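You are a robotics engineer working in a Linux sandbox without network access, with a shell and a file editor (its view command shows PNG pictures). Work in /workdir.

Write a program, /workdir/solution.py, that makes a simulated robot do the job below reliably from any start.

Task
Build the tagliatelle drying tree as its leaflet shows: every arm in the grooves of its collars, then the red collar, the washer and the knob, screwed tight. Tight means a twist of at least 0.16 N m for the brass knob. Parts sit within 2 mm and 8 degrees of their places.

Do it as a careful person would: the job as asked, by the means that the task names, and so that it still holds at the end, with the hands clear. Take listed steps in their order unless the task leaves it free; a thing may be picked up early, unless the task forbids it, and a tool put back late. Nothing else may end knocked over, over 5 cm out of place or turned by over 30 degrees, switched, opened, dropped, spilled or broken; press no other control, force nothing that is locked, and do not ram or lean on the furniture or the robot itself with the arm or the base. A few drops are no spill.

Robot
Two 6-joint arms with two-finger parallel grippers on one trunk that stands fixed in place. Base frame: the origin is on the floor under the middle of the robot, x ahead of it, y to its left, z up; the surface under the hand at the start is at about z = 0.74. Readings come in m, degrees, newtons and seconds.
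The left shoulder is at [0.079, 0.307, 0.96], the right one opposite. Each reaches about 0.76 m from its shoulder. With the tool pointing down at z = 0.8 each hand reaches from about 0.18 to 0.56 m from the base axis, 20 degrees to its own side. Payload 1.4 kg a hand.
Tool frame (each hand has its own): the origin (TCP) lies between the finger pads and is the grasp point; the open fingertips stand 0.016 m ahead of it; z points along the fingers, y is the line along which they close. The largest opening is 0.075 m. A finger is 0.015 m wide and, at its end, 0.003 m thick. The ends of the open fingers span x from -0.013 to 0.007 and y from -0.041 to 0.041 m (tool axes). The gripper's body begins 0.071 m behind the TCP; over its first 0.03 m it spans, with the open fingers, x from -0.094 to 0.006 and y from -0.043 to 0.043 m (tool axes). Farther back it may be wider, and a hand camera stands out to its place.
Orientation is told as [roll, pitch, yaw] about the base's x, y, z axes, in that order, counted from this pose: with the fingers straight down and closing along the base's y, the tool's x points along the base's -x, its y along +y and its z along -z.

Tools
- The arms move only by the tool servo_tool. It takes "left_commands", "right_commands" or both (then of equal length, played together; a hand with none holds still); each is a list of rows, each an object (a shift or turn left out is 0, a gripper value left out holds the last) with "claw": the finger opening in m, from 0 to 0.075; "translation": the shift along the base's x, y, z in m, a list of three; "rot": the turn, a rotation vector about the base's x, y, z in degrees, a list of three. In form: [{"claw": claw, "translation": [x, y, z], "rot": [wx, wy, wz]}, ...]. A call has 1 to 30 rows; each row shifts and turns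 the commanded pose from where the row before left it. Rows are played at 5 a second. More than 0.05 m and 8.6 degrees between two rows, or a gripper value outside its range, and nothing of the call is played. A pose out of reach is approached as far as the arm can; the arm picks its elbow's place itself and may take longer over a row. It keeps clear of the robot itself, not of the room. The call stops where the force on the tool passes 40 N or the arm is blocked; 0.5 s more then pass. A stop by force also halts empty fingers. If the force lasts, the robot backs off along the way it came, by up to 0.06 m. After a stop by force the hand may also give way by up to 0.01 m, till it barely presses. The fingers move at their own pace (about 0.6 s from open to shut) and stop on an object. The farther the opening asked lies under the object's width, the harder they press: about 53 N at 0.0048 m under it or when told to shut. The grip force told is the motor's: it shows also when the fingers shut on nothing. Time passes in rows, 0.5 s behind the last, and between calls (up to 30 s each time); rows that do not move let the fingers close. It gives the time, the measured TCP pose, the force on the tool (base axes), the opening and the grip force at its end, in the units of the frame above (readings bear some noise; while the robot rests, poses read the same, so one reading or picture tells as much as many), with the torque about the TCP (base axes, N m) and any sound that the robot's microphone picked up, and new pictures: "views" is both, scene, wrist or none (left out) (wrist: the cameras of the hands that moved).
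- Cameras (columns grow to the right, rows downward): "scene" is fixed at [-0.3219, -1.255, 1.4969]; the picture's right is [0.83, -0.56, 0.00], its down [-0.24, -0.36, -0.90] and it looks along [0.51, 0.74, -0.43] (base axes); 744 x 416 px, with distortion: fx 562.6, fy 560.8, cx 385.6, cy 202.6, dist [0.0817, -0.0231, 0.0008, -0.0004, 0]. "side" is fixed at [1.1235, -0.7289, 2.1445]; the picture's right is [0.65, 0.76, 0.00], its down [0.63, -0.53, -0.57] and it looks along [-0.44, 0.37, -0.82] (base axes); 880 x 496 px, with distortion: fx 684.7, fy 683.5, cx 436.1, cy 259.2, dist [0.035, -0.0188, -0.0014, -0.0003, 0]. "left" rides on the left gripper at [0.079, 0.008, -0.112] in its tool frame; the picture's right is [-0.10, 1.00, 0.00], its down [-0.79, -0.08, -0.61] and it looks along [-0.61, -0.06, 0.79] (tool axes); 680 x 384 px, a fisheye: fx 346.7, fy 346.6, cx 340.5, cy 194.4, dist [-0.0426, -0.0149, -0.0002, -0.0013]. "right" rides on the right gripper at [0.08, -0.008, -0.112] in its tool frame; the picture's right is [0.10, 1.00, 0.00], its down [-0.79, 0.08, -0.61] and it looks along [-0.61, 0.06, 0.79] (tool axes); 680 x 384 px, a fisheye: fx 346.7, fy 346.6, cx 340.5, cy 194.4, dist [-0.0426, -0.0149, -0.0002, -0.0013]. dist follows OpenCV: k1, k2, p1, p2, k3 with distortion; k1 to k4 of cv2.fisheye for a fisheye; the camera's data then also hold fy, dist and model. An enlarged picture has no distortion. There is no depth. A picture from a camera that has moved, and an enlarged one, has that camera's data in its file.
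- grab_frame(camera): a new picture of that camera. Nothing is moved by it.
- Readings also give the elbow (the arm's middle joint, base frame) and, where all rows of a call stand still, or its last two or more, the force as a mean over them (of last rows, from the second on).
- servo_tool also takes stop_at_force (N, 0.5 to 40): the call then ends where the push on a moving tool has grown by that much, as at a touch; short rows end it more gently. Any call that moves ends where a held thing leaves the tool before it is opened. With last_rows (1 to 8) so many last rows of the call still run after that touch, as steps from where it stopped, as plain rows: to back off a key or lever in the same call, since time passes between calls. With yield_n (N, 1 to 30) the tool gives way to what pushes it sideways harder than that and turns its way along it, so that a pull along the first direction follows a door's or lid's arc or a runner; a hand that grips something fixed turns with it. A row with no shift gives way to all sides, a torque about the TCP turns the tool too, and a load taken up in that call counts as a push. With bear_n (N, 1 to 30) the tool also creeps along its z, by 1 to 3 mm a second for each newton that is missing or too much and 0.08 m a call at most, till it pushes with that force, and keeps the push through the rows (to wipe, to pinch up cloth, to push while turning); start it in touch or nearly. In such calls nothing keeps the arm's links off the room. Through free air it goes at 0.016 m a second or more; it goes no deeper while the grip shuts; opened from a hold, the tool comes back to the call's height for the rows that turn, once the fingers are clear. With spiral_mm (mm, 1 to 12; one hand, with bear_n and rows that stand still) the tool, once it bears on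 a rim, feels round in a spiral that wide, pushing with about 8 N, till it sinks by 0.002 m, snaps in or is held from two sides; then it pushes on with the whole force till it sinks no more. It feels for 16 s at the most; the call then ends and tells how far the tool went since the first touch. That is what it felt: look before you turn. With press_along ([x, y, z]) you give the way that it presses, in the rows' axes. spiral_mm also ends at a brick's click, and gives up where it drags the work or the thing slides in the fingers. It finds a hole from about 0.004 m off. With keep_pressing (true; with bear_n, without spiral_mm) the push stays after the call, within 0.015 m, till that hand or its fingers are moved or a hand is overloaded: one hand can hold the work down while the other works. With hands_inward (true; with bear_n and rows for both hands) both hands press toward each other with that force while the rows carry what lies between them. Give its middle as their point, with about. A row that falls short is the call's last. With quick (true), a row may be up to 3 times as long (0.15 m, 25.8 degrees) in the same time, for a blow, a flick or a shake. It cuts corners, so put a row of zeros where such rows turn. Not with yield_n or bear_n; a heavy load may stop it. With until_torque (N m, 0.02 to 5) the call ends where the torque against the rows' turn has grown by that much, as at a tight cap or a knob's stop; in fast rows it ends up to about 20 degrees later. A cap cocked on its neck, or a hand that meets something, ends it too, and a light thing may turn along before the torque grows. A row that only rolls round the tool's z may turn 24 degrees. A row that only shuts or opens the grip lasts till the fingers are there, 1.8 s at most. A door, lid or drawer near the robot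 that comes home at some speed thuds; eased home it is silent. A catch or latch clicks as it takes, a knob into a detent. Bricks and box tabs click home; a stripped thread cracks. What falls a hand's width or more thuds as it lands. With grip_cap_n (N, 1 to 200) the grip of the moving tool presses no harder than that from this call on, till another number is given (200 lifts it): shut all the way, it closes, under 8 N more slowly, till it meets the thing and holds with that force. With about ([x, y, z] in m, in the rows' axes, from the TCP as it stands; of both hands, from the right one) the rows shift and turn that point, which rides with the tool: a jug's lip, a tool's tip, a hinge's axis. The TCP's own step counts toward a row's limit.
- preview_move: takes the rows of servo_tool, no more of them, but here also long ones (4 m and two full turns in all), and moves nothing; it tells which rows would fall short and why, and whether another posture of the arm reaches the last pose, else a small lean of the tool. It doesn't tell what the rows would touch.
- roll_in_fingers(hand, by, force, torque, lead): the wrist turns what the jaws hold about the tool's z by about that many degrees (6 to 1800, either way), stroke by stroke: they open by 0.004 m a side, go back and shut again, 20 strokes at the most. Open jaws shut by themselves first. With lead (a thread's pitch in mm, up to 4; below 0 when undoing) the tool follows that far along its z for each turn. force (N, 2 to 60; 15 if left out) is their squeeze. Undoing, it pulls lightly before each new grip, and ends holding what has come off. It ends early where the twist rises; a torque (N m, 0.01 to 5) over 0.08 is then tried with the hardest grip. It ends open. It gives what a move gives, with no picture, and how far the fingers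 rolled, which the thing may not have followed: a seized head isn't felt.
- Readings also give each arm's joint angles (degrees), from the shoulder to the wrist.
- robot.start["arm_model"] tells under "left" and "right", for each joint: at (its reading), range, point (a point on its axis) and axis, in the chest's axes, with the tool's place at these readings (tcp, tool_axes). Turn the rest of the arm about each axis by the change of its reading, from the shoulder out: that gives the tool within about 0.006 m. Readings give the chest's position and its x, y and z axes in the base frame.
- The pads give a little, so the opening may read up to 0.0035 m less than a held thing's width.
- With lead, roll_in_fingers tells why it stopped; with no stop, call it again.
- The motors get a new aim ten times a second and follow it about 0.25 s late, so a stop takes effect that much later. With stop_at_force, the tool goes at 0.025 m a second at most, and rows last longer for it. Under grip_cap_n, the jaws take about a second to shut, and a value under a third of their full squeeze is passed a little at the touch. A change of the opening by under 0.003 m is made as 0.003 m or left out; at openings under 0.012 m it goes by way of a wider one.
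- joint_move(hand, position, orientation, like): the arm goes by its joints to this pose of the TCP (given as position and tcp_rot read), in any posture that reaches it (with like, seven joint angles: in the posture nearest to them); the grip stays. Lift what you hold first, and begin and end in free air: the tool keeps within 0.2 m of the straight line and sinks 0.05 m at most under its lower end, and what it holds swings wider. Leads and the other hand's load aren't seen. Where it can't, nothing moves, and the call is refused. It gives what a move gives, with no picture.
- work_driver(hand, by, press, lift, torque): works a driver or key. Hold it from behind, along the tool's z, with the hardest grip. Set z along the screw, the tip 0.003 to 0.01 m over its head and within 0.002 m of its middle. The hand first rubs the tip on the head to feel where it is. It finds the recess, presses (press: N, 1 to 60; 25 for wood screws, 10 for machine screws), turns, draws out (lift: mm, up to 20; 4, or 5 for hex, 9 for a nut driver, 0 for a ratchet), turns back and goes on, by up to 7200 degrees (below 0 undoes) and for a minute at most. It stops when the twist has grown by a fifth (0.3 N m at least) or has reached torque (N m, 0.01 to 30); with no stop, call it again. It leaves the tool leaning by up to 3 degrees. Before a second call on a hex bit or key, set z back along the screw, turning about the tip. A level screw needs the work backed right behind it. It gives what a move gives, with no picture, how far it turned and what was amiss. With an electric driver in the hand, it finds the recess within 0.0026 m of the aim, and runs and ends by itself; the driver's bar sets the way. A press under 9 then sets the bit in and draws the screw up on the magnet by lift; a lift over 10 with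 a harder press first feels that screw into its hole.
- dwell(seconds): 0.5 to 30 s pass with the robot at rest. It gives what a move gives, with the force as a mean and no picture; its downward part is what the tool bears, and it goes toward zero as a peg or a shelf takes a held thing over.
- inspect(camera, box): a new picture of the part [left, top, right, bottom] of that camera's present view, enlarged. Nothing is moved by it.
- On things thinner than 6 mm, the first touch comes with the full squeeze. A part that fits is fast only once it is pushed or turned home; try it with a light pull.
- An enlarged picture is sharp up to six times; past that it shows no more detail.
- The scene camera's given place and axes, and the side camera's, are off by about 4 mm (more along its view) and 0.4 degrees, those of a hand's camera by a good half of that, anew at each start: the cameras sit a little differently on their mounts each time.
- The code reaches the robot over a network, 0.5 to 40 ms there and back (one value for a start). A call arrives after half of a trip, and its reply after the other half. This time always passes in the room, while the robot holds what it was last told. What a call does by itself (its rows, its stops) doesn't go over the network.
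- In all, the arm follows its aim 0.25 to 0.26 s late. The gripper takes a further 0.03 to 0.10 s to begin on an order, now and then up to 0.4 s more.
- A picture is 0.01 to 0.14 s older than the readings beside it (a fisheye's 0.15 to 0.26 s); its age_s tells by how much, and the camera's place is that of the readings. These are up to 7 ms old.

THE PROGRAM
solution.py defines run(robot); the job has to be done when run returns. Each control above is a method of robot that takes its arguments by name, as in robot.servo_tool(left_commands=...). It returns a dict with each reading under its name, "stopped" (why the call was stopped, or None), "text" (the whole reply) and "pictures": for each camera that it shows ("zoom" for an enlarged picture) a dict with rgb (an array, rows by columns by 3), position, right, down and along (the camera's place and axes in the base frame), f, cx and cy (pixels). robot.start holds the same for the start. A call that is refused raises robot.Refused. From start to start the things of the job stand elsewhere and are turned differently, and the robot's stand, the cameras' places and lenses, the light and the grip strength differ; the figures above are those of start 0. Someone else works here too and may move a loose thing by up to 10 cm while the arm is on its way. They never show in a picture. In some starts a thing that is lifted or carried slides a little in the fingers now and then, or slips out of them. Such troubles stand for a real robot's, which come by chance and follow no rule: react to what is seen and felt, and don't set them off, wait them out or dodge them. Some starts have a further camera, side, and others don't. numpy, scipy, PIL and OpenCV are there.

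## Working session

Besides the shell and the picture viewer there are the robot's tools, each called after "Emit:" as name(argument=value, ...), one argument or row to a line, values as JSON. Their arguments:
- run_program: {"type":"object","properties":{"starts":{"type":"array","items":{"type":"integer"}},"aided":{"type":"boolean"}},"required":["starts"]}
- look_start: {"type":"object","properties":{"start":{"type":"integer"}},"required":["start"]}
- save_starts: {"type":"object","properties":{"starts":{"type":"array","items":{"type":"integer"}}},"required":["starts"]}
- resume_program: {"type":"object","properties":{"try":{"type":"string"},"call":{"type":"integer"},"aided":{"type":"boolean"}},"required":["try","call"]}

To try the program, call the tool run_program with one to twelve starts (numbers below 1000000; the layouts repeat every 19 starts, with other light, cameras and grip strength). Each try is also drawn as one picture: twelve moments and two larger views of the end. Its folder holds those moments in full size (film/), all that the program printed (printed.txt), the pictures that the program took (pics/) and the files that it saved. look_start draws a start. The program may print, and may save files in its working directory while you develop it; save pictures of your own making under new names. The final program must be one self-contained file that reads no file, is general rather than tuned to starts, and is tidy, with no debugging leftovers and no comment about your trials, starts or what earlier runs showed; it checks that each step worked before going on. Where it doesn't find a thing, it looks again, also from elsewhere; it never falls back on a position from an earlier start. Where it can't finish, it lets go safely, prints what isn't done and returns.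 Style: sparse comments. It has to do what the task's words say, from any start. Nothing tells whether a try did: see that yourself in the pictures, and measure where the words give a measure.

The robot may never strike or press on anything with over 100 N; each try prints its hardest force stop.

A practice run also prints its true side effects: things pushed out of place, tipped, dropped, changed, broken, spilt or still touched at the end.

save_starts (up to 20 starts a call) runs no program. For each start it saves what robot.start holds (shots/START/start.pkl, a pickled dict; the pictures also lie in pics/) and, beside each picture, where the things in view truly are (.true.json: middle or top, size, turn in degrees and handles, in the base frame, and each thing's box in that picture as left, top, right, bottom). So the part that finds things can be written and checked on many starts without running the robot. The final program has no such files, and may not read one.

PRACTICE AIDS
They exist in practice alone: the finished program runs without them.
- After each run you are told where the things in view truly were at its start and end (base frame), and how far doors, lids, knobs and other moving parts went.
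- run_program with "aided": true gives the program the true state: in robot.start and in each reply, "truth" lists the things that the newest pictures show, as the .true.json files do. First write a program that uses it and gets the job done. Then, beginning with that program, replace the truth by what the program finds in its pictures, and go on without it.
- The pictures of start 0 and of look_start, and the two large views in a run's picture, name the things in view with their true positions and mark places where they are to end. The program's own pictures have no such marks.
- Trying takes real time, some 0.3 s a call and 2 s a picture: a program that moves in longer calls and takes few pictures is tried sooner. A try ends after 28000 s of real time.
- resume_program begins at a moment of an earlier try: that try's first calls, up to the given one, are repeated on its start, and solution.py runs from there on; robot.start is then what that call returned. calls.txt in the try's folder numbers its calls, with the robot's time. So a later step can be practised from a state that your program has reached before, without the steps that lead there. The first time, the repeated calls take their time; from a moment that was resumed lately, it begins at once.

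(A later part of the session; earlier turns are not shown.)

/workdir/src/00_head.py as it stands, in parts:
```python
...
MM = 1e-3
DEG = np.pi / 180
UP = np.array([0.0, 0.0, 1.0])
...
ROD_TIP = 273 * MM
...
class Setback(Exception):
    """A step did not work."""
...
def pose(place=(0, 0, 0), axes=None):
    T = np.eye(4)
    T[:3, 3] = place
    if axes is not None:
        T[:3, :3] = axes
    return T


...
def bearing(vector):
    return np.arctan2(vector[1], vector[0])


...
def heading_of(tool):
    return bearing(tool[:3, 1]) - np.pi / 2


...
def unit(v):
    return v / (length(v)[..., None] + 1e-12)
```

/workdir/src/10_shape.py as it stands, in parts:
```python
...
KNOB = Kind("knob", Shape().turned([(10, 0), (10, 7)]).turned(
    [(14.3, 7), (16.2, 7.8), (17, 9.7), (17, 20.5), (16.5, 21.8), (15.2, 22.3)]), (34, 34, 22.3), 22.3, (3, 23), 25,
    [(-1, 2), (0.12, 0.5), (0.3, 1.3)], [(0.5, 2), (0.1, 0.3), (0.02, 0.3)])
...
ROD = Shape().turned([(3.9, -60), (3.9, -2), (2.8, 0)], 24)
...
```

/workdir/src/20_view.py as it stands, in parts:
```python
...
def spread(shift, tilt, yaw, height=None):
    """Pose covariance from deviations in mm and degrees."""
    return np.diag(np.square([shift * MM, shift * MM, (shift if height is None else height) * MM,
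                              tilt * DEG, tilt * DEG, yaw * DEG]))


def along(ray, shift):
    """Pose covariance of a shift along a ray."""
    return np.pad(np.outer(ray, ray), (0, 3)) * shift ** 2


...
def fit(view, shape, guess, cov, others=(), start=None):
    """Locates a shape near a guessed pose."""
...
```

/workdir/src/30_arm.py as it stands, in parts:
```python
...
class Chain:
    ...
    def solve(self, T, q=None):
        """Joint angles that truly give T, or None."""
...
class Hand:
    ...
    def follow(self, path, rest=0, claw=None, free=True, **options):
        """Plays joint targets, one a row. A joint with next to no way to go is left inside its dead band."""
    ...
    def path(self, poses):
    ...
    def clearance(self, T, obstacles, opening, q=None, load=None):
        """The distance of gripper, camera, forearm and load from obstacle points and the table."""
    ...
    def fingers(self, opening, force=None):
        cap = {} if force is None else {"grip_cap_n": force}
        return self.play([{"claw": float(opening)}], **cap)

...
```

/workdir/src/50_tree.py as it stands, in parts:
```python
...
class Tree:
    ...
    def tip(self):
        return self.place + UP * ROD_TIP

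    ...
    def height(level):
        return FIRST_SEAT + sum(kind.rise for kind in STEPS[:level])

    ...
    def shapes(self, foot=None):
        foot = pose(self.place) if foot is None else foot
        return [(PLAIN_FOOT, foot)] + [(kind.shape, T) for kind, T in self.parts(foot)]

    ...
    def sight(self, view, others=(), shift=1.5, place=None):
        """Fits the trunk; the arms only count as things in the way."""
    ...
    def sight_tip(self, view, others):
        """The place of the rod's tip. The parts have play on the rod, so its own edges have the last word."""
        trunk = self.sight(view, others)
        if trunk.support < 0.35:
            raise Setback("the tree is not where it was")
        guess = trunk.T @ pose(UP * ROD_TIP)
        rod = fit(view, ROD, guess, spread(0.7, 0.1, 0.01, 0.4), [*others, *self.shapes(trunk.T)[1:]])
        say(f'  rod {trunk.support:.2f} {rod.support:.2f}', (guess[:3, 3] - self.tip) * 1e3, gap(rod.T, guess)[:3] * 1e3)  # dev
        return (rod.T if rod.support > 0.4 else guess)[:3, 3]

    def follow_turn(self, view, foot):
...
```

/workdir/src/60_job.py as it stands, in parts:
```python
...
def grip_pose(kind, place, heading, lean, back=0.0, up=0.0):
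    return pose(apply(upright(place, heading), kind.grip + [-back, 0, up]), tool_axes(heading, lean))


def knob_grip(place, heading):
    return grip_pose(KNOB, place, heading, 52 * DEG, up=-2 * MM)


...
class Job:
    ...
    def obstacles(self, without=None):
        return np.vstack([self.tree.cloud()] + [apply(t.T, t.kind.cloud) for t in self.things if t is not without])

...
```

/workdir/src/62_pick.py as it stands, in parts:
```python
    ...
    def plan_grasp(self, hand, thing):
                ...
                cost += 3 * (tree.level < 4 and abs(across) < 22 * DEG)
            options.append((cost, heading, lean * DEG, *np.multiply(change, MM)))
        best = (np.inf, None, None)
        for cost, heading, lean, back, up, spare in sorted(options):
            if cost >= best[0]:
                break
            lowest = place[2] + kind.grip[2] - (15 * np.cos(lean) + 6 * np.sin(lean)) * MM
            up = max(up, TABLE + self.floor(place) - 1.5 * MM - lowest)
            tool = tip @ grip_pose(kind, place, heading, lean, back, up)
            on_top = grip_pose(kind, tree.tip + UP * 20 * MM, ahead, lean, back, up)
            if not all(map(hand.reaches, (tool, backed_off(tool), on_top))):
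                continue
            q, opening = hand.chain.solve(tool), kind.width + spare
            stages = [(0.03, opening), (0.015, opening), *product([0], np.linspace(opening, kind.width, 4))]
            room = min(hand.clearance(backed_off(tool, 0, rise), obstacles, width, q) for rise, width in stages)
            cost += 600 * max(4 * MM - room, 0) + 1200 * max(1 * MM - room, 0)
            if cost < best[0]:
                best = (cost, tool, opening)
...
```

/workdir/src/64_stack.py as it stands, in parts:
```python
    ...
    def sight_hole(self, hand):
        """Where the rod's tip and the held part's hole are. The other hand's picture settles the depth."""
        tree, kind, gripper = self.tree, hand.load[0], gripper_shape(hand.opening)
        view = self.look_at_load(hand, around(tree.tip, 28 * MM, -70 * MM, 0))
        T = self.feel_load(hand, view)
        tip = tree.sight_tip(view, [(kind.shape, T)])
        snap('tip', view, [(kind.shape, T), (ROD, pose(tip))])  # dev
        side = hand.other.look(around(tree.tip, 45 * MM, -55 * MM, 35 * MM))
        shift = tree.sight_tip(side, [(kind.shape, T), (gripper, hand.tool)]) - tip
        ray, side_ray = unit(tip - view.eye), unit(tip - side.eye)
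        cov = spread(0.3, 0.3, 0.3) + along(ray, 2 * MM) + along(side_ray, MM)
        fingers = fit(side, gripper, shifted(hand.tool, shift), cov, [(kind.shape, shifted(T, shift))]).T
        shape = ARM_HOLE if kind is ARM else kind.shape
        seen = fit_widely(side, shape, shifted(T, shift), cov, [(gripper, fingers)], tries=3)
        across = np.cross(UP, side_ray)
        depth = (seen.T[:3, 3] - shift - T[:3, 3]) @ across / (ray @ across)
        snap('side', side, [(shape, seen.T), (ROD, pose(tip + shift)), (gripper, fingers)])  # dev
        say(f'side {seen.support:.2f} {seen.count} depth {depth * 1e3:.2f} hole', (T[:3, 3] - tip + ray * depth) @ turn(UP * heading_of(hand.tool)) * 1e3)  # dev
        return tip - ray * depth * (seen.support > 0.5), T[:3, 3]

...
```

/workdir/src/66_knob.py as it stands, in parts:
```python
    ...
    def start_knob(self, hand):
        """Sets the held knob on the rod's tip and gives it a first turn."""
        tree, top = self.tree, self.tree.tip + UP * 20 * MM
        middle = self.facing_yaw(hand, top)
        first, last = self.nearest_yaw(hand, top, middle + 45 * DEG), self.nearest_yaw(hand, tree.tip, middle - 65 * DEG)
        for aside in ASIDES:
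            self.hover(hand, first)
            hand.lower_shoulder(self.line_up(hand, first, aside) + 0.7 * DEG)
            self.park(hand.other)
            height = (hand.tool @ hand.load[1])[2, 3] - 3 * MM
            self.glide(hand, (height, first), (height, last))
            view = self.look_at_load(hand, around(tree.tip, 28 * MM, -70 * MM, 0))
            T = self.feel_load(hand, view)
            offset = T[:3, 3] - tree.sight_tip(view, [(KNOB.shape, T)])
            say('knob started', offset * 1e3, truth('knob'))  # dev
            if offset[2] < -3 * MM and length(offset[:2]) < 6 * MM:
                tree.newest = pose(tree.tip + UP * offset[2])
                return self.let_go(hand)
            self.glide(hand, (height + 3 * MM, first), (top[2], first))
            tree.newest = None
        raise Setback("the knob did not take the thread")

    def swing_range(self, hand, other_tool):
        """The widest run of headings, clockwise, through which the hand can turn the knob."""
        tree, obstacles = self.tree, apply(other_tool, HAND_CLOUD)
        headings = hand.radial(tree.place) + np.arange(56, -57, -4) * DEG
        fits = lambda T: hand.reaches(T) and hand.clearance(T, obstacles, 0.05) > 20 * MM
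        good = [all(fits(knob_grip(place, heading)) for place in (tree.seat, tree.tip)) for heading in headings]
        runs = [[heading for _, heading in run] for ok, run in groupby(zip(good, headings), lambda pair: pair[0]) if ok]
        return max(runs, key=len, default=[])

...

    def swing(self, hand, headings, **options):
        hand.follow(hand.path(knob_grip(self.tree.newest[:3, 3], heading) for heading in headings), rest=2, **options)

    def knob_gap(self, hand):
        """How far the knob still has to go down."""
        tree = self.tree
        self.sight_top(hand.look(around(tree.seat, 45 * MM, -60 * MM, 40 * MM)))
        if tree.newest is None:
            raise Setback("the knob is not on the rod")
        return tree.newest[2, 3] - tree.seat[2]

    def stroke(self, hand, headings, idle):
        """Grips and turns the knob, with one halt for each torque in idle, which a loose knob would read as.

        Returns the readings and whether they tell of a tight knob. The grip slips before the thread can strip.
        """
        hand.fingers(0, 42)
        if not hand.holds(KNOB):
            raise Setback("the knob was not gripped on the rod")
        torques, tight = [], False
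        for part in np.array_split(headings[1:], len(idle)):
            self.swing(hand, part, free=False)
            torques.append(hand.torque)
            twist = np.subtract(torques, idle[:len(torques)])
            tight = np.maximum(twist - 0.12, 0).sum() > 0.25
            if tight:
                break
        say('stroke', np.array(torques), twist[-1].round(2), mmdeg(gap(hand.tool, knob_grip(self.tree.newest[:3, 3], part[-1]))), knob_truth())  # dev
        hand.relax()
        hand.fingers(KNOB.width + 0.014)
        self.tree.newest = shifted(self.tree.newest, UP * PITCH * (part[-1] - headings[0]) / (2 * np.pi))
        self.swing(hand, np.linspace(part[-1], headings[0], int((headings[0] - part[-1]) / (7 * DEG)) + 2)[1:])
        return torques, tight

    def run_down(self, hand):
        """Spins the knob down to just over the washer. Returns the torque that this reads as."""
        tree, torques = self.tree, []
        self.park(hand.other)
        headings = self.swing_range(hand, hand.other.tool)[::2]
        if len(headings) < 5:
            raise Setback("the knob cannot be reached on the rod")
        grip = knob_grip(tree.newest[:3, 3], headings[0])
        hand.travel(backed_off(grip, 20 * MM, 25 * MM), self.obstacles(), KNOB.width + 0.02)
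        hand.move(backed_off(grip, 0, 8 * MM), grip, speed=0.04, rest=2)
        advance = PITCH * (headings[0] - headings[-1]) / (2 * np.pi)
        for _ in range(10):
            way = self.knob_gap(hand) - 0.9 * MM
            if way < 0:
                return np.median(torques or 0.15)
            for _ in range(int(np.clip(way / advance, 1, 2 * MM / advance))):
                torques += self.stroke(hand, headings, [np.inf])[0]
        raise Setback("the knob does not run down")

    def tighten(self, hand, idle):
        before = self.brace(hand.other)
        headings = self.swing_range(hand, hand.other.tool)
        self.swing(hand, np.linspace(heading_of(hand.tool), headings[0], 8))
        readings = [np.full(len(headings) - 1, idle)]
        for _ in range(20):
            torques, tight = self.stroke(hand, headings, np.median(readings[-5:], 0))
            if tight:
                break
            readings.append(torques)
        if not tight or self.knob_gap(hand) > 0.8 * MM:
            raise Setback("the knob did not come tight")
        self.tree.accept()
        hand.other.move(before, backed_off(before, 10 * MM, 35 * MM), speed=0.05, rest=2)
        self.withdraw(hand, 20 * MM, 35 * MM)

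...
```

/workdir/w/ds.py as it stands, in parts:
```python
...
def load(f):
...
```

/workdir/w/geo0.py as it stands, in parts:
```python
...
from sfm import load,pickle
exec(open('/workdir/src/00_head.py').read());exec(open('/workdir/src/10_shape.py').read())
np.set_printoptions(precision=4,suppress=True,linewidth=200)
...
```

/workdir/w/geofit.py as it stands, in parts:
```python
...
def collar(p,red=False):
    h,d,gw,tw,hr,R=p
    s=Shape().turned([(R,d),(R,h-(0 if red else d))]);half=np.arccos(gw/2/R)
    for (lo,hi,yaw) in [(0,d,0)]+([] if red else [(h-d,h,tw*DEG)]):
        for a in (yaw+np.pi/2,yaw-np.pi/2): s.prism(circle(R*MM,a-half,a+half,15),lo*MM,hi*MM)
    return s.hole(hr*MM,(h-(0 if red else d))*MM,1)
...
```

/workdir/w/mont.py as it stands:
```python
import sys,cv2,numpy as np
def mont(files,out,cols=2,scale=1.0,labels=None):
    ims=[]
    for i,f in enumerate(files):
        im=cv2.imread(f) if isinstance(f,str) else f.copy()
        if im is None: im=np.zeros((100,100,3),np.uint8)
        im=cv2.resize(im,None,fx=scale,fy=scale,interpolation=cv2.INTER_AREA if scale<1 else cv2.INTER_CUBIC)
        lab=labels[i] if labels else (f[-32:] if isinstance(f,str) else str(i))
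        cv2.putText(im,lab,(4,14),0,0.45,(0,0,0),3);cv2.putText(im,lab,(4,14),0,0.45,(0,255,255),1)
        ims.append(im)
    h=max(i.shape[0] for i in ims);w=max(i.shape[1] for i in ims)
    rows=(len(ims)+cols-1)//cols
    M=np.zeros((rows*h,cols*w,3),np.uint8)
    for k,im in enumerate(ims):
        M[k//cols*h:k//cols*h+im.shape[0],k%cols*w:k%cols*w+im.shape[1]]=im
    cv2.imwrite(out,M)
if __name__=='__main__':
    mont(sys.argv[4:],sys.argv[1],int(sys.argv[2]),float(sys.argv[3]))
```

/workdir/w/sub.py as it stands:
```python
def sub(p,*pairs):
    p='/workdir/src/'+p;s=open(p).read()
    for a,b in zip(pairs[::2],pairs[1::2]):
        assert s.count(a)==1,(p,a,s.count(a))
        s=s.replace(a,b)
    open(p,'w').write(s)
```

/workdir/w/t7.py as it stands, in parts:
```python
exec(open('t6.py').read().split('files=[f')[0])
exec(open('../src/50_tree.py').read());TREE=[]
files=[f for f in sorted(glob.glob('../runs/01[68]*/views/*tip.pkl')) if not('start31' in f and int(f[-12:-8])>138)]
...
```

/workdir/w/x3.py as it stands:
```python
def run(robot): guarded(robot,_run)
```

```bash
cd /workdir; cat > w/t17.py <<'E'
import pickle,sys
run,a,b=sys.argv[1],int(sys.argv[2]),int(sys.argv[3])
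for n,name,kw,r in pickle.load(open(f'runs/{run}/log.pkl','rb')):
    if a<=n<=b and name=='servo_tool':
        t=r.get('truth') or []
        g=lambda s:[(x['yaw'],x['tilt'],x['foot_top_z'][0]) for x in t if s in x['name'] and x['foot_top_z'][1]>.93]
        side='right' if 'right_commands' in kw else 'left'
        print(n,side[0],len(kw[side+'_commands']),r[side+'_position'],r[side+'_tcp_rot'],r[side+'_opening'],r[side+'_force'],'red',g('red'),'arms',[y[:2] for y in sorted(g('drying arm'),key=lambda y:y[2])],'foot',g('marble'))
E
python3 w/t17.py 033_start13 652 668; echo; python3 w/t17.py 033_start15 566 596
```

```text
652 r 2 [0.5078, -0.0383, 1.0337] [5.7, -53.2, -30.9] 0.0325 [-5.3, -7.1, -0.8] red [(67.0, 0, 0.983)] arms [(6.0, 0), (36.0, 0), (-113.0, 0)] foot [(-86.0, 0, 0.74)]
653 r 1 [0.5078, -0.0383, 1.0338] [5.7, -53.2, -30.9] 0.0485 [-3.8, -4.0, -3.5] red [(67.0, 0, 0.983)] arms [(6.0, 0), (36.0, 0), (-113.0, 0)] foot [(-86.0, 0, 0.74)]
654 r 19 [0.5107, -0.0473, 1.032] [-5.3, -53.9, 89.7] 0.0485 [-11.8, -1.1, -4.5] red [(67.0, 0, 0.982)] arms [(6.0, 0), (36.0, 0), (-113.0, 0)] foot [(-86.0, 0, 0.74)]
655 r 1 [0.5117, -0.0475, 1.032] [-5.8, -53.9, 90.3] 0.0332 [-12.3, -1.4, -0.5] red [(67.0, 0, 0.982)] arms [(6.0, 0), (36.0, 0), (-113.0, 0)] foot [(-86.0, 0, 0.74)]
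656 r 18 [0.5069, -0.0374, 1.0331] [6.1, -53.1, -30.9] 0.0332 [-6.9, -9.3, 0.1] red [(67.0, 0, 0.983)] arms [(6.0, 0), (36.0, 0), (-113.0, 0)] foot [(-86.0, 0, 0.74)]
657 r 2 [0.5068, -0.0381, 1.0336] [6.1, -53.2, -30.9] 0.0332 [-5.0, -6.5, -0.7] red [(67.0, 0, 0.982)] arms [(6.0, 0), (36.0, 0), (-113.0, 0)] foot [(-86.0, 0, 0.74)]
658 r 1 [0.507, -0.038, 1.0342] [6.1, -53.2, -30.9] 0.0481 [-4.8, -5.7, -4.8] red [(67.0, 0, 0.983)] arms [(6.0, 0), (36.0, 0), (-113.0, 0)] foot [(-86.0, 0, 0.74)]
659 r 19 [0.5111, -0.0466, 1.0311] [-4.8, -53.7, 89.2] 0.0481 [-11.6, -1.8, -5.1] red [(74.0, 0, 0.982)] arms [(6.0, 0), (39.0, 0), (-108.0, 0)] foot [(-86.0, 0, 0.74)]
660 r 1 [0.5121, -0.0469, 1.0324] [-5.4, -53.8, 89.8] 0.0332 [-1.9, -0.1, 0.9] red [(74.0, 0, 0.982)] arms [(6.0, 0), (39.0, 0), (-108.0, 0)] foot [(-86.0, 0, 0.74)]
661 r 18 [0.5071, -0.0375, 1.0332] [5.7, -53.5, -30.7] 0.0332 [-5.8, -9.8, -0.3] red [(74.0, 0, 0.983)] arms [(6.0, 0), (39.0, 0), (-108.0, 0)] foot [(-86.0, 0, 0.74)]
662 r 2 [0.5075, -0.0382, 1.034] [5.6, -53.5, -30.7] 0.0332 [-3.3, -4.1, -0.6] red [(74.0, 0, 0.983)] arms [(6.0, 0), (39.0, 0), (-108.0, 0)] foot [(-86.0, 0, 0.74)]
663 r 1 [0.5075, -0.0381, 1.0342] [5.6, -53.5, -30.7] 0.0483 [1.1, 1.5, 0.0] red [(74.0, 0, 0.983)] arms [(6.0, 0), (39.0, 0), (-108.0, 0)] foot [(-86.0, 0, 0.74)]
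664 r 19 [0.5126, -0.0471, 1.0308] [-5.1, -53.8, 89.5] 0.0483 [-7.0, 0.3, -1.8] red [(76.0, 0, 0.982)] arms [(8.0, 0), (41.0, 0), (-106.0, 0)] foot [(-86.0, 0, 0.74)]
666 l 25 [0.5887, 0.0483, 1.0399] [-0.9, -57.1, -63.8] 0.0 [-13.2, 3.4, -5.3] red [(76.0, 0, 0.982)] arms [(8.0, 0), (41.0, 0), (-106.0, 0)] foot [(-86.0, 0, 0.74)]
667 l 10 [0.5792, 0.0455, 0.9937] [-2.5, -56.4, -62.9] 0.0 [10.9, -3.7, 3.4] red [(76.0, 0, 0.982)] arms [(8.0, 0), (41.0, 0), (-106.0, 0)] foot [(-86.0, 0, 0.74)]
668 l 3 [0.5785, 0.0448, 0.9939] [-2.6, -56.4, -62.9] 0.0 [1.1, -0.8, -3.3] red [(76.0, 0, 0.982)] arms [(8.0, 0), (41.0, 0), (-106.0, 0)] foot [(-86.0, 0, 0.74)]

566 r 19 [0.4805, 0.0108, 1.0245] [-0.2, -52.3, 94.3] 0.0477 [-12.8, -3.4, -6.0] red [(-29.0, 0, 0.982)] arms [(-90.0, 0), (-61.0, 0), (-30.0, 0)] foot [(180.0, 0, 0.74)]
567 r 1 [0.4809, 0.0108, 1.0245] [-0.6, -52.3, 94.9] 0.0333 [-13.2, -2.4, 0.7] red [(-29.0, 0, 0.982)] arms [(-90.0, 0), (-61.0, 0), (-30.0, 0)] foot [(180.0, 0, 0.74)]
568 r 18 [0.4755, 0.0132, 1.0245] [-4.1, -50.9, -13.8] 0.033 [-6.6, -10.7, -0.1] red [(-29.0, 0, 0.982)] arms [(-90.0, 0), (-61.0, 0), (-30.0, 0)] foot [(180.0, 0, 0.74)]
569 r 2 [0.4754, 0.0129, 1.0248] [-3.9, -50.9, -14.0] 0.033 [2.0, 1.4, 1.4] red [(-29.0, 0, 0.982)] arms [(-90.0, 0), (-61.0, 0), (-30.0, 0)] foot [(180.0, 0, 0.74)]
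570 r 1 [0.4755, 0.0129, 1.0248] [-3.9, -50.9, -14.0] 0.048 [1.9, 2.6, 1.4] red [(-29.0, 0, 0.982)] arms [(-90.0, 0), (-61.0, 0), (-30.0, 0)] foot [(180.0, 0, 0.74)]
571 r 19 [0.4801, 0.0103, 1.0241] [-0.1, -52.3, 94.5] 0.048 [-12.8, -3.2, -5.4] red [(-26.0, 0, 0.982)] arms [(-90.0, 0), (-60.0, 0), (-28.0, 0)] foot [(180.0, 0, 0.74)]
572 r 1 [0.4813, 0.0102, 1.0243] [-0.5, -52.3, 95.1] 0.0333 [-13.3, -3.3, 0.2] red [(-26.0, 0, 0.982)] arms [(-90.0, 0), (-60.0, 0), (-28.0, 0)] foot [(180.0, 0, 0.74)]
573 r 18 [0.4748, 0.0132, 1.0239] [-3.9, -51.1, -13.7] 0.0333 [-5.3, -10.4, 0.3] red [(-26.0, 0, 0.982)] arms [(-90.0, 0), (-60.0, 0), (-28.0, 0)] foot [(180.0, 0, 0.74)]
574 r 2 [0.4747, 0.013, 1.0242] [-3.8, -51.0, -13.9] 0.0333 [2.1, 2.8, 1.9] red [(-26.0, 0, 0.982)] arms [(-90.0, 0), (-60.0, 0), (-28.0, 0)] foot [(180.0, 0, 0.74)]
575 r 1 [0.4751, 0.0127, 1.0241] [-3.9, -51.0, -13.9] 0.0483 [-2.9, -3.1, -2.2] red [(-26.0, 0, 0.982)] arms [(-90.0, 0), (-60.0, 0), (-28.0, 0)] foot [(180.0, 0, 0.74)]
576 r 19 [0.4806, 0.011, 1.0243] [-0.5, -52.3, 94.6] 0.0483 [-12.9, -3.0, -4.6] red [(-26.0, 0, 0.982)] arms [(-90.0, 0), (-59.0, 0), (-27.0, 0)] foot [(180.0, 0, 0.74)]
578 r 1 [0.4811, 0.0109, 1.0242] [-0.6, -52.3, 95.1] 0.0327 [-13.8, -3.3, -0.6] red [(-26.0, 0, 0.982)] arms [(-90.0, 0), (-59.0, 0), (-27.0, 0)] foot [(180.0, 0, 0.74)]
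579 r 18 [0.4758, 0.0131, 1.0247] [-4.6, -51.2, -13.3] 0.0327 [-6.4, -10.3, 0.2] red [(-26.0, 0, 0.982)] arms [(-90.0, 0), (-59.0, 0), (-27.0, 0)] foot [(180.0, 0, 0.74)]
580 r 2 [0.476, 0.0126, 1.025] [-4.5, -51.2, -13.4] 0.0324 [0.7, 0.0, 0.4] red [(-26.0, 0, 0.982)] arms [(-90.0, 0), (-59.0, 0), (-27.0, 0)] foot [(180.0, 0, 0.74)]
581 r 1 [0.4765, 0.0123, 1.0249] [-4.5, -51.2, -13.5] 0.0474 [1.7, 1.6, 0.6] red [(-26.0, 0, 0.982)] arms [(-90.0, 0), (-59.0, 0), (-27.0, 0)] foot [(180.0, 0, 0.74)]
582 r 19 [0.4813, 0.0119, 1.024] [-0.8, -52.6, 95.0] 0.0474 [-6.3, -2.6, -2.1] red [(-26.0, 0, 0.982)] arms [(-90.0, 0), (-59.0, 0), (-27.0, 0)] foot [(180.0, 0, 0.74)]
583 r 1 [0.4809, 0.0116, 1.0238] [-0.7, -52.6, 95.1] 0.0333 [-10.2, -2.0, -0.8] red [(-26.0, 0, 0.982)] arms [(-90.0, 0), (-59.0, 0), (-27.0, 0)] foot [(180.0, 0, 0.74)]
584 r 18 [0.476, 0.0131, 1.0241] [-3.7, -51.1, -14.4] 0.033 [-5.7, -10.6, -0.5] red [(-26.0, 0, 0.982)] arms [(-90.0, 0), (-59.0, 0), (-27.0, 0)] foot [(180.0, 0, 0.74)]
585 r 2 [0.4768, 0.0123, 1.0243] [-3.6, -51.1, -14.6] 0.033 [-2.9, -3.8, 0.0] red [(-26.0, 0, 0.982)] arms [(-90.0, 0), (-59.0, 0), (-27.0, 0)] foot [(180.0, 0, 0.74)]
586 r 1 [0.4768, 0.0119, 1.0243] [-3.6, -51.1, -14.6] 0.048 [0.0, 0.0, 0.1] red [(-26.0, 0, 0.982)] arms [(-90.0, 0), (-59.0, 0), (-27.0, 0)] foot [(180.0, 0, 0.74)]
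587 r 19 [0.4797, 0.0102, 1.0241] [-0.4, -52.2, 94.7] 0.048 [-12.9, -2.1, -5.7] red [(-24.0, 0, 0.982)] arms [(-90.0, 0), (-58.0, 0), (-26.0, 0)] foot [(180.0, 0, 0.74)]
588 r 1 [0.4807, 0.0105, 1.0245] [-0.5, -52.2, 95.0] 0.0333 [-8.6, -1.4, 0.7] red [(-24.0, 0, 0.982)] arms [(-90.0, 0), (-58.0, 0), (-26.0, 0)] foot [(180.0, 0, 0.74)]
589 r 18 [0.4751, 0.0132, 1.0244] [-3.7, -51.5, -14.1] 0.0333 [-5.8, -10.5, -0.7] red [(-24.0, 0, 0.982)] arms [(-90.0, 0), (-58.0, 0), (-26.0, 0)] foot [(180.0, 0, 0.74)]
590 r 2 [0.475, 0.013, 1.0248] [-3.5, -51.5, -14.3] 0.0333 [5.2, 6.3, 3.2] red [(-24.0, 0, 0.982)] arms [(-90.0, 0), (-58.0, 0), (-26.0, 0)] foot [(180.0, 0, 0.74)]
591 r 1 [0.4754, 0.0127, 1.0247] [-3.6, -51.5, -14.3] 0.0483 [-1.9, -3.5, -2.3] red [(-24.0, 0, 0.982)] arms [(-90.0, 0), (-58.0, 0), (-26.0, 0)] foot [(180.0, 0, 0.74)]
592 r 19 [0.4791, 0.0105, 1.0226] [-0.2, -52.4, 94.3] 0.0483 [-12.0, -2.9, -4.8] red [(-24.0, 0, 0.982)] arms [(-90.0, 0), (-58.0, 0), (-25.0, 0)] foot [(180.0, 0, 0.74)]
593 r 1 [0.4809, 0.01, 1.0229] [-1.0, -52.4, 95.1] 0.033 [-11.0, -2.5, -0.1] red [(-24.0, 0, 0.982)] arms [(-90.0, 0), (-58.0, 0), (-25.0, 0)] foot [(180.0, 0, 0.74)]
594 r 18 [0.4747, 0.0136, 1.0233] [-4.5, -51.0, -13.4] 0.0327 [-6.4, -10.5, -1.3] red [(-24.0, 0, 0.982)] arms [(-90.0, 0), (-58.0, 0), (-25.0, 0)] foot [(180.0, 0, 0.74)]
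595 r 2 [0.4747, 0.013, 1.0236] [-4.4, -51.0, -13.5] 0.0327 [1.1, 2.4, 1.1] red [(-24.0, 0, 0.982)] arms [(-90.0, 0), (-58.0, 0), (-25.0, 0)] foot [(180.0, 0, 0.74)]
596 r 1 [0.4746, 0.0132, 1.0236] [-4.4, -51.0, -13.5] 0.0477 [0.2, -0.3, -0.5] red [(-24.0, 0, 0.982)] arms [(-90.0, 0), (-58.0, 0), (-25.0, 0)] foot [(180.0, 0, 0.74)]
```

```bash
cd /workdir; ls runs/033_start14/dbg | awk -F_ '$1>=340 && $1<=392' | tr '\n' ' '; python3 w/mont.py w/m1.png 2 0.9 runs/033_start14/dbg/0343_tip.jpg runs/033_start14/dbg/0344_side.jpg runs/033_start14/dbg/0346_tip.jpg runs/033_start14/dbg/0358_load.jpg
```

```text
0343_load.jpg 0343_tip.jpg 0344_side.jpg 0346_load.jpg 0346_tip.jpg 0347_side.jpg 0349_load.jpg 0349_tip.jpg 0350_side.jpg 0352_load.jpg 0352_tip.jpg 0353_side.jpg 0355_load.jpg 0355_tip.jpg 0356_side.jpg 0358_load.jpg 0369_checktree.jpg 0372_survey.jpg 0374_close.jpg 0378_load.jpg 0383_load.jpg 0383_tip.jpg 0384_side.jpg 0386_load.jpg 0386_tip.jpg 0387_side.jpg 0389_load.jpg 
```

View /workdir/w/m1.png

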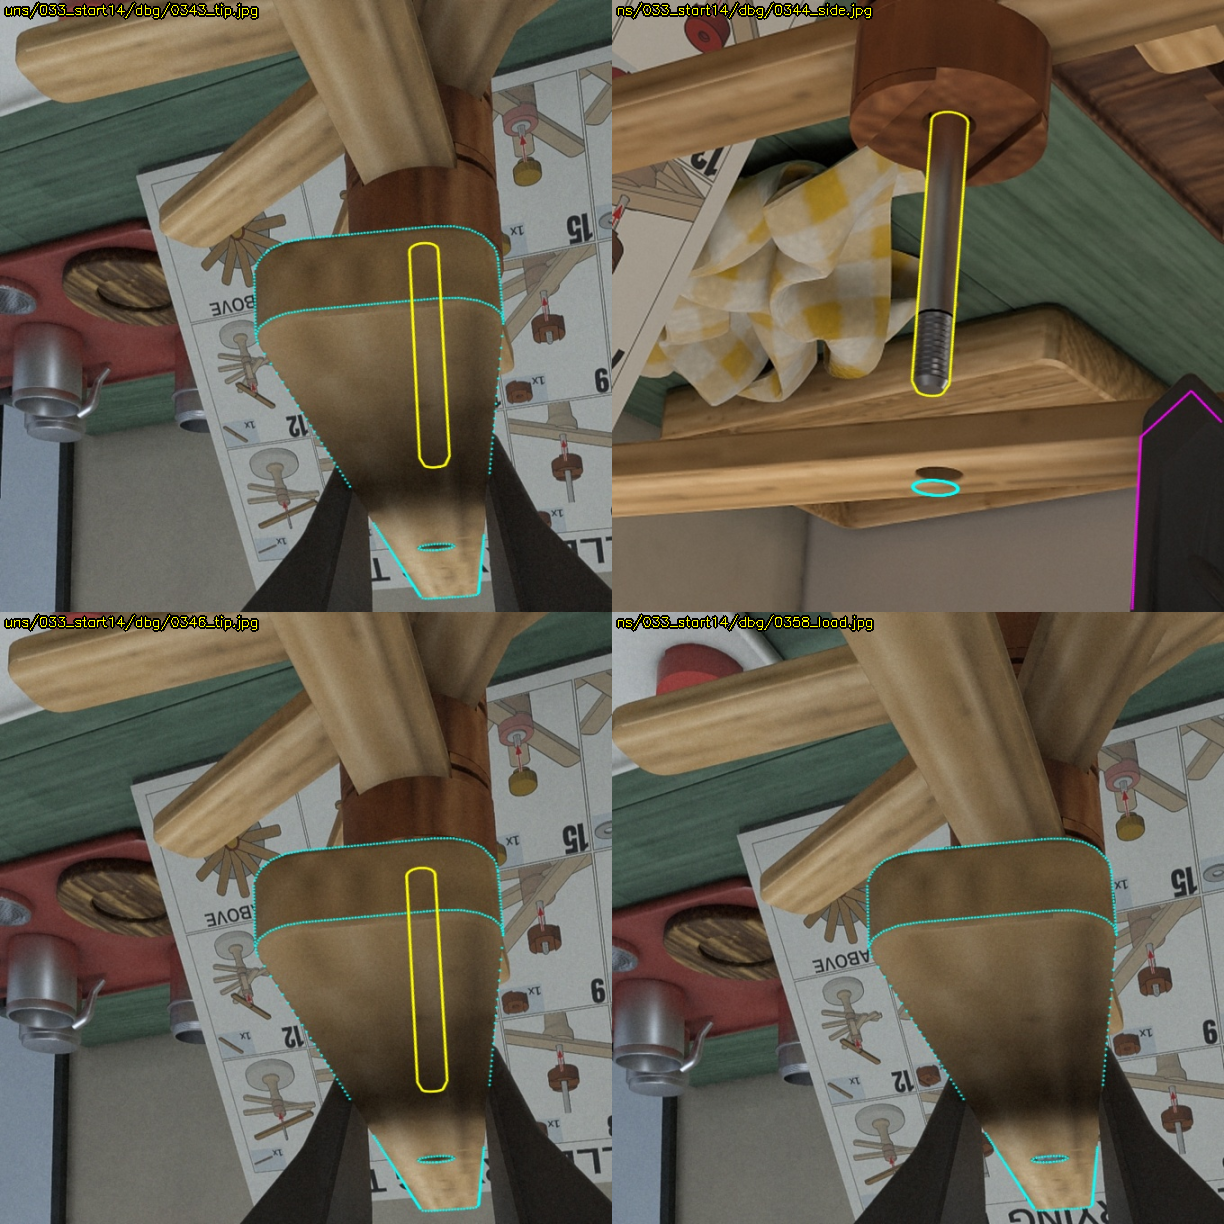

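```bash
cd /workdir; sed -n '/^44[5-9] /p;/^45[0-9] /p;/^46[0-9] /p;/^47[0-9] /p' runs/033_start13/log.txt | cut -c1-200; grep -h "gripped" runs/033*/log.txt | awk '{print $3,$4}' | sort | uniq -c | tr '\n' ';'; for s in 13 14 15 16; do echo; echo == $s; awk '/ side /{printf "%s:%s/%s(%s,%s,%s) ", $1,$4,$7,$(NF-2),$(NF-1),$NF} /checkpoint/{print "|" $4}' runs/033_start$s/log.txt | tr -d '[]' | grep -v "^|" | cut -c1-330 | head -15; done
```

```text
447 954s survey t0.66 r0.73 w0.71
447 954s grasp [ 7.65 30.   58.    0.    7.   52.    1.83]
450 980s close 0.76 [-4.01 -0.08 -1.53 -0.77  0.62 24.4 ]
450 980s grasp [ 5.95 30.   58.    0.    7.   52.    1.83]
452 995s close 0.77 [-3.36 -1.72 -1.5  -0.12 -0.03  0.22]
454 1000s gripped 0.0 [ 2.06 -0.95  2.26 -0.05 -0.57 -0.43]
455 1001s SETBACK the red collar was not gripped
463 1015s check tree 0.71 [-0.35 -1.53  0.78] [('marble', [0.514, -0.048, 0.876], 0.74, -85.0, 0)]
463 1015s turn 0.76 0.74 -0.3
465 1024s survey t0.78 r0.70 w0.46
465 1024s grasp [ 6.86 20.   58.    5.    4.   52.    3.05]
468 1049s close 0.78 [-1.55 -0.21 -1.32 -0.79  0.74 28.42]
468 1049s grasp [ 4.88 20.   58.    5.    4.   52.    3.05]
470 1059s close 0.79 [-1.79 -0.7  -1.53 -0.09  0.03  0.14]
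472 1063s gripped 0.0401 [-0.11 -0.4   0.5   0.02 -0.06 -0.21]
474 1065s load 0.88 [ 0.32  0.07  0.05 -0.02 -0.17  0.12] tilt 0.4 open 0.0401
474 1065s checkpoint picked11
479 1086s load 0.82 [ 0.02  0.07  0.09  0.05 -0.22  0.1 ] tilt 1.9 open 0.0401
479 1086s   rod 0.68 0.50 [ 0.98  0.44 -0.47] [-0.8  -1.14  0.3 ]
      1 SETBACK the;      1 gripped 0.0;      1 gripped 0.0212;      1 gripped 0.0213;      3 gripped 0.0228;     21 gripped 0.0229;      4 gripped 0.023;      6 gripped 0.0231;      3 gripped 0.0232;      1 gripped 0.033;      1 gripped 0.0331;      1 gripped 0.0333;      1 gripped 0.0401;      1 gripped 0.0402;      2 gripped 0.0405;      2 gripped 0.0406;      2 gripped 0.0408;      4 gripped 0.0409;      1 gripped 0.041;      4 gripped 0.0411;      4 gripped 0.0412;      1 gripped 0.0413;      4 regripped [;      1 regripped [-0.08;
== 13
73:0.93/1.46(-2.26,-0.42,6.79) 76:0.93/1.38(-2.45,-0.7,6.61) 79:0.93/1.38(-1.78,-0.45,7.34) 82:0.93/0.10(-0.11,0.4,-8.72) |add_part1
106:0.73/-1.65(1.19,10.,) 109:0.71/-1.33(-2.35,-0.8,10.86) 112:0.71/-1.68(-0.54,-0.49,-6.38) |add_part2
141:0.93/-0.31(-2.49,0.43,9.61) 144:0.93/-0.57(-3.48,-0.41,8.19) 147:0.93/-0.56(-1.6,0.45,10.07) 150:0.93/-0.62(-1.2,-0.65,10.72) 153:0.92/-0.18(0.59,-0.48,-6.84) |add_part3
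176:0.72/-5.20(-2.09,1.73,12.21) 179:0.71/-5.30(-2.45,0.62,11.74) 182:0.43/-4.97(-0.25,-0.17,-9.92) |add_part4
210:0.92/0.81(-2.55,-1.59,11.34) 213:0.92/0.66(-2.11,0.59,11.95) 216:0.92/0.45(-0.17,0.,-7.85) |add_part5
241:0.70/0.02(-2.47,1.62,10.26) 244:0.71/0.13(-1.74,-0.54,10.91) 247:0.37/-0.33(0.24,0.23,-6.95) |add_part6
272:0.91/1.11(-2.35,-1.08,11.64) 275:0.92/0.43(-1.98,0.73,11.12) 278:0.60/1.20(0.66,0.37,-12.18) |add_part7
303:0.65/-3.39(-1.76,2.81,11.12) 306:0.66/-5.31(-2.55,-0.09,11.83) 309:0.69/-4.51(-2.33,0.41,12.04) 312:0.60/-4.47(-0.15,-0.66,-9.05) |add_part8
335:0.51/-1.69(-3.63,-1.05,13.42) 338:0.93/1.23(-2.13,0.95,11.68) 341:0.65/1.38(0.46,0.22,-10.89) |add_part8
376:0.67/0.33(-1.85,1.63,10.13) 379:0.65/-0.06(-1.01,0.48,12.48) 382:0.63/-0.09(-3.37,-0.45,10.99) 385:0.62/-0.14(-2.64,-0.12,11.44) 388:0.62/-0.87(-0.32,0.58,-8.61) |add_part10
412:0.93/1.11(-1.97,0.94,11.46) 415:0.92/0.89(-1.7,0.14,11.71) 418:0.93/0.75(-0.31,12.,) 421:0.93/-0.05(0.19,0.46,-6.82) |add_part10
480:0.69/-1.10(-3.6,0.53,15.19) 483:0.78/-1.35(-3.3,2.11,15.39) 486:0.72/-1.65(-0.39,0.54,-9.05) |add_part12
511:0.86/1.22(-2.7,1.1,10.59) 514:0.86/0.07(-2.8,0.05,11.63) 517:0.85/0.36(-2.42,0.1,12.78) 520:0.89/1.87(-0.16,-0.01,-5.45) |add_part13
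543:0.83/0.65(-2.73,3.88,5.36) 546:0.84/0.02(-1.39,2.16,7.97) 549:0.83/0.34(-1.96,2.87,7.74) 552:0.83/0.27(-1.22,1.93,8.46) 555:0.83/0.16(-1.81,2.74,8.27) |started

== 14
74:0.95/-0.09(-2.65,-1.25,11.42) 77:0.94/-0.41(-0.74,12.,) 80:0.91/0.06(0.01,0.35,-8.35) |add_part1
104:0.77/-1.54(-3.68,-0.3,11.05) 107:0.77/-2.02(-3.81,-0.36,11.22) 110:0.76/-1.88(-0.,13.5,) 113:0.76/-1.83(-2.09,-0.16,11.83) 116:0.72/-2.78(-0.51,-0.01,-4.57) |add_part2
149:0.95/0.00(-2.58,-0.17,12.68) 152:0.95/0.09(-2.52,-1.1,12.26) 155:0.95/0.10(-2.18,-0.82,12.65) 158:0.95/0.13(0.08,-0.88,-6.89) |add_part3
181:0.80/-1.06(-3.19,-0.19,12.31) 184:0.79/-1.30(-2.31,-0.54,12.32) 187:0.75/-1.67(-0.66,0.09,-3.86) |add_part4
217:0.95/0.08(-2.9,-0.77,10.43) 220:0.96/0.24(-2.83,0.92,10.61) 223:0.95/-0.01(-2.44,-0.05,10.86) 226:0.95/0.17(-0.56,-0.03,-5.97) |add_part5
249:0.76/-1.72(-3.15,-1.52,11.86) 252:0.76/-1.76(-2.2,-1.2,12.67) 255:0.72/-2.24(-0.36,-0.48,-5.71) |add_part6
278:0.95/0.22(-1.09,-0.31,11.86) 281:0.95/0.24(-1.59,0.06,11.47) 284:0.89/0.10(0.37,-0.85,-7.75) |add_part7
308:0.71/-3.10(-3.02,-0.26,12.96) 311:0.71/-2.75(-2.92,0.7,12.13) 314:0.70/-3.34(-2.97,0.84,12.33) 317:0.72/-3.38(0.76,12.7,) 320:0.69/-2.22(-0.35,-0.13,-9.62) |add_part8
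344:0.50/-1.54(-2.88,-0.76,14.35) 347:0.95/-0.58(-3.35,-0.06,11.18) 350:0.54/-1.28(-3.85,1.3,14.33) 353:0.53/-1.74(1.14,14.8,) 356:0.95/-0.01(0.67,13.4,) |picked8
384:0.95/-0.02(-0.89,-1.75,10.97) 387:0.95/0.53(-1.76,0.71,10.22) |picked8
415:0.54/-2.43(-2.77,-2.13,14.94) 418:0.48/-2.69(-1.75,0.75,15.42) 421:0.54/-2.37(-4.57,0.27,13.14) 424:0.95/-1.17(-0.87,0.41,14.36) 427:0.95/-0.40(-2.2,1.01,13.54) |picked8
455:0.95/-0.15(-2.13,1.1,12.13) |picked8
483:0.95/0.11(-2.16,-2.24,12.74) 486:0.95/0.28(-2.58,1.31,12.55) 489:0.95/0.11(-2.18,1.02,13.15) |picked8
517:0.55/-2.06(-2.06,-0.93,14.83) 520:0.55/-1.96(-1.82,1.03,14.59) |picked8
548:0.95/0.49(-1.6,-2.44,14.05) 551:0.54/-1.01(-3.03,1.03,15.51) 554:0.52/-0.93(-2.92,0.94,16.11) |picked8

== 15
76:0.93/2.12(-2.56,-0.64,9.43) 79:0.93/1.75(-2.31,0.47,9.69) 82:0.93/1.72(-2.25,0.5,9.75) 85:0.94/-0.08(-0.38,-0.23,-6.95) |add_part1
108:0.74/-0.33(0.93,9.9,) 111:0.72/0.34(-1.16,-0.94,11.99) 114:0.73/-0.26(0.66,-0.73,-5.66) |add_part2
143:0.93/0.33(-1.86,-0.21,9.05) 146:0.93/0.12(-1.84,0.13,9.27) 149:0.93/0.14(-1.77,0.36,9.45) 152:0.95/-0.05(-0.14,-0.44,-6.83) |add_part3
177:0.75/-2.57(-0.37,10.6,) 180:0.75/-3.27(-0.5,12.8,) 183:0.76/-3.29(-2.76,0.28,11.62) 186:0.72/-3.38(-1.16,-0.42,-3.28) |add_part4
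216:0.93/1.59(-1.76,9.6,) 219:0.94/1.28(-2.51,-0.36,8.97) 222:0.94/1.53(0.39,9.7,) 225:0.94/1.41(-1.67,-0.4,9.96) 228:0.94/1.15(-0.06,0.85,-7.12) |add_part4
265:0.81/-0.90(-2.22,0.37,12.83) 268:0.76/-1.45(-0.51,-0.43,-10.07) |add_part6
291:0.92/1.20(-2.06,-0.07,11.64) 294:0.93/1.08(-2.29,0.2,11.28) 297:0.92/1.08(-2.,-0.53,11.67) 300:0.68/1.92(0.4,0.,-10.7) |add_part7
325:0.77/-1.62(-1.74,0.37,11.15) 328:0.76/-1.94(0.19,0.77,-6.29) |add_part8
353:0.93/2.63(-2.53,0.54,11.15) 356:0.92/2.33(-1.99,-1.26,11.62) 359:0.91/1.03(-0.23,0.05,-7.62) |add_part9
383:0.79/-3.14(-2.96,-1.16,13.35) 386:0.80/-3.09(-0.2,13.3,) 389:0.77/-1.89(-0.16,-7.,) |add_part10
412:0.93/1.14(-2.67,0.51,13.39) 415:0.94/0.83(-0.48,0.41,-5.83) |add_part11
441:0.82/-0.69(-1.8,-1.77,14.84) 444:0.82/-0.95(-1.19,0.8,15.37) 447:0.79/-1.80(0.68,-0.2,-4.56) |add_part12
471:0.85/-0.88(0.81,12.1,) 474:0.84/-0.78(-1.16,0.09,12.38) 477:0.90/-0.74(-1.85,0.04,11.65) 480:0.95/-0.12(-0.15,-0.02,-7.93) |add_part13
501:0.86/0.80(-4.25,-0.31,7.61) 504:0.82/0.50(-1.85,0.,10.85) 507:0.86/0.67(-2.05,0.9,9.81) 510:0.86/1.18(-4.08,1.72,8.37) 513:0.85/-0.19(-3.59,1.52,6.74) |started

== 16
64:0.95/2.03(-1.42,-0.21,11.23) 67:0.95/0.05(0.21,0.89,-7.49) |add_part1
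90:0.73/-2.41(-2.76,-0.59,9.88) 93:0.72/-2.49(-2.22,0.95,9.64) 96:0.73/-2.68(-0.5,0.2,-6.81) |add_part2
125:0.95/0.69(-2.52,1.22,10.96) 128:0.95/0.69(-2.82,-0.26,10.37) 131:0.95/0.57(-2.38,-0.19,10.98) 134:0.95/0.50(-2.51,-0.28,11.36) 137:0.95/0.46(-1.66,-0.28,12.18) 140:0.59/1.01(0.62,-0.21,-9.75) |add_part3
165:0.76/-2.50(-1.99,1.5,11.72) 168:0.76/-3.03(-0.47,0.73,-5.47) |add_part4
197:0.94/0.64(-1.54,-0.06,11.05) 200:0.95/0.48(-1.46,0.41,11.03) 203:0.95/0.06(-0.,-0.52,-5.93) |add_part5
227:0.78/-0.26(-1.94,1.01,9.14) 230:0.77/-0.36(-0.34,12.1,) 233:0.73/-0.84(0.62,0.51,-7.96) |add_part6
256:0.94/0.51(-1.99,0.03,11.37) 259:0.94/0.39(-2.1,0.01,11.54) 262:0.94/0.05(-1.85,0.62,11.62) 265:0.95/-0.20(0.34,-5.9,) |add_part7
289:0.69/-0.50(-2.29,-0.8,10.77) 292:0.66/-1.00(0.11,-0.16,-10.95) |add_part8
317:0.94/1.29(-2.16,-0.07,11.65) 320:0.94/0.22(-1.98,0.7,11.62) 323:0.65/0.27(-0.09,-0.22,-9.32) |add_part8
361:0.74/-0.82(-1.84,-0.29,9.71) 364:0.71/-1.44(0.55,-0.62,-7.66) |add_part10
389:0.95/0.74(-2.7,-0.04,12.29) 392:0.95/1.11(-4.29,-1.42,11.35) 395:0.95/1.01(-2.92,-0.75,12.64) 398:0.95/0.85(-1.39,-0.07,13.96) 401:0.95/0.78(-1.72,-0.11,13.78) 404:0.92/0.62(0.22,0.93,-8.15) |add_part10
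443:0.74/1.21(-1.28,-0.75,13.13) 446:0.74/1.09(-3.86,-0.83,11.58) 449:0.77/0.99(-2.31,-0.71,12.86) 452:0.72/-0.97(0.06,-0.68,-7.77) |add_part12
475:0.94/0.86(-1.34,-0.52,12.26) 478:0.91/0.35(-1.34,0.13,17.18) 481:0.92/0.96(-2.69,0.24,14.26) 484:0.91/1.28(-0.86,0.22,-5.73) |add_part13
506:0.82/0.54(-4.13,1.99,5.82) 509:0.85/1.00(-2.09,0.63,13.11) 512:0.83/0.66(-3.91,2.71,8.32) 515:0.81/0.58(-1.79,1.94,7.64) 518:0.81/0.45(-0.19,0.14,7.54) |started
```

```bash
cd /workdir; cat > /tmp/e.py <<'E'
import sys;sys.path.insert(0,'/workdir/w')
from sub import sub
sub('00_head.py','    return bearing(tool[:3, 1]) - np.pi / 2\n','    return bearing(np.cross(tool[:3, 1], UP))\n')
sub('50_tree.py','''        """The place of the rod's tip. The parts have play on the rod, so its own edges have the last word."""
        trunk = self.sight(view, others)
        if trunk.support < 0.35:
            raise Setback("the tree is not where it was")
        guess = trunk.T @ pose(UP * ROD_TIP)
        rod = fit(view, ROD, guess, spread(0.7, 0.1, 0.01, 0.4), [*others, *self.shapes(trunk.T)[1:]])
''','''        """The place of the rod's tip, and whether the tree shows. The rod's own edges have the last word."""
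        trunk = self.sight(view, others)
        foot = trunk.T if trunk.support > 0.35 else pose(self.place)
        guess = foot @ pose(UP * ROD_TIP)
        rod = fit(view, ROD, guess, spread(0.7, 0.1, 0.01, 0.4), [*others, *self.shapes(foot)[1:]])
''','''        return (rod.T if rod.support > 0.4 else guess)[:3, 3]
''','''        return (rod.T if rod.support > 0.4 else guess)[:3, 3], trunk.support > 0.35
''')
sub('64_stack.py','''The other hand's picture settles the depth."""''','''The other hand's picture settles depth and height."""''',
'''        tip = tree.sight_tip(view, [(kind.shape, T)])
''','''        tip, _ = tree.sight_tip(view, [(kind.shape, T)])
''','''        shift = tree.sight_tip(side, [(kind.shape, T), (gripper, hand.tool)]) - tip
        ray, side_ray = unit(tip - view.eye), unit(tip - side.eye)
        cov = spread(0.3, 0.3, 0.3) + along(ray, 2 * MM) + along(side_ray, MM)
''','''        side_tip, shows = tree.sight_tip(side, [(kind.shape, T), (gripper, hand.tool)])
        if not shows:
            raise Setback("the tree is not where it was")
        shift, ray, side_ray = side_tip - tip, unit(tip - view.eye), unit(tip - side.eye)
        cov = spread(0.3, 0.3, 0.3, 1.5) + along(ray, 2.5 * MM)
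''','''        across = np.cross(UP, side_ray)
        depth = (seen.T[:3, 3] - shift - T[:3, 3]) @ across / (ray @ across)
''','''        depth, rise, _ = np.linalg.solve(np.c_[ray, UP, side_ray], seen.T[:3, 3] - shift - T[:3, 3])
''','''depth {depth * 1e3:.2f} hole', (T[:3, 3] - tip + ray * depth) @''','''depth {depth * 1e3:.2f} rise {rise * 1e3:.2f} hole', (T[:3, 3] - tip + ray * depth + UP * rise) @''',
'''        return tip - ray * depth * (seen.support > 0.5), T[:3, 3]''','''        return tip - (ray * depth + UP * rise) * (seen.support > 0.55), T[:3, 3]''')
sub('66_knob.py','tree.sight_tip(view, [(KNOB.shape, T)])','tree.sight_tip(view, [(KNOB.shape, T)])[0]',
'hand.clearance(T, obstacles, 0.05) > 20 * MM','hand.clearance(T, obstacles, 0.06) > 20 * MM',
'''    def swing(self, hand, headings, **options):
        hand.follow(hand.path(knob_grip(self.tree.newest[:3, 3], heading) for heading in headings), rest=2, **options)
''','''    def swing(self, hand, heading):
        """Takes the open fingers round the knob in an arch that keeps them off the red collar."""
        start, place = heading_of(hand.tool), self.tree.newest[:3, 3]
        shares = np.linspace(0, 1, int(abs(heading - start) / (7 * DEG)) + 3)[1:]
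        hand.follow(hand.path(knob_grip(place + UP * 6 * MM * np.sin(np.pi * share), start + (heading - start) * share)
                              for share in shares), rest=2)
''','''            self.swing(hand, part, free=False)
''','''            hand.follow(hand.path(knob_grip(self.tree.newest[:3, 3], heading) for heading in part), rest=2, free=False)
''','hand.fingers(KNOB.width + 0.014)','hand.fingers(0.06)',
'''        self.swing(hand, np.linspace(part[-1], headings[0], int((headings[0] - part[-1]) / (7 * DEG)) + 2)[1:])
''','''        self.swing(hand, headings[0])
''','self.swing(hand, np.linspace(heading_of(hand.tool), headings[0], 8))','self.swing(hand, headings[0])',
'self.obstacles(), KNOB.width + 0.02)','self.obstacles(), 0.06)',
'self.knob_gap(hand) - 0.9 * MM','self.knob_gap(hand) - 1.3 * MM','self.knob_gap(hand) > 0.8 * MM','self.knob_gap(hand) > 1.3 * MM')
sub('62_pick.py','''            tool = tip @ grip_pose(kind, place, heading, lean, back, up)
''','''            if lowest + up > place[2] + max(kind.height - 4 * MM, 0):
                continue
            tool = tip @ grip_pose(kind, place, heading, lean, back, up)
''')
E
python3 /tmp/e.py; w/mk.sh w/x3.py
```

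```text
(no output)
```

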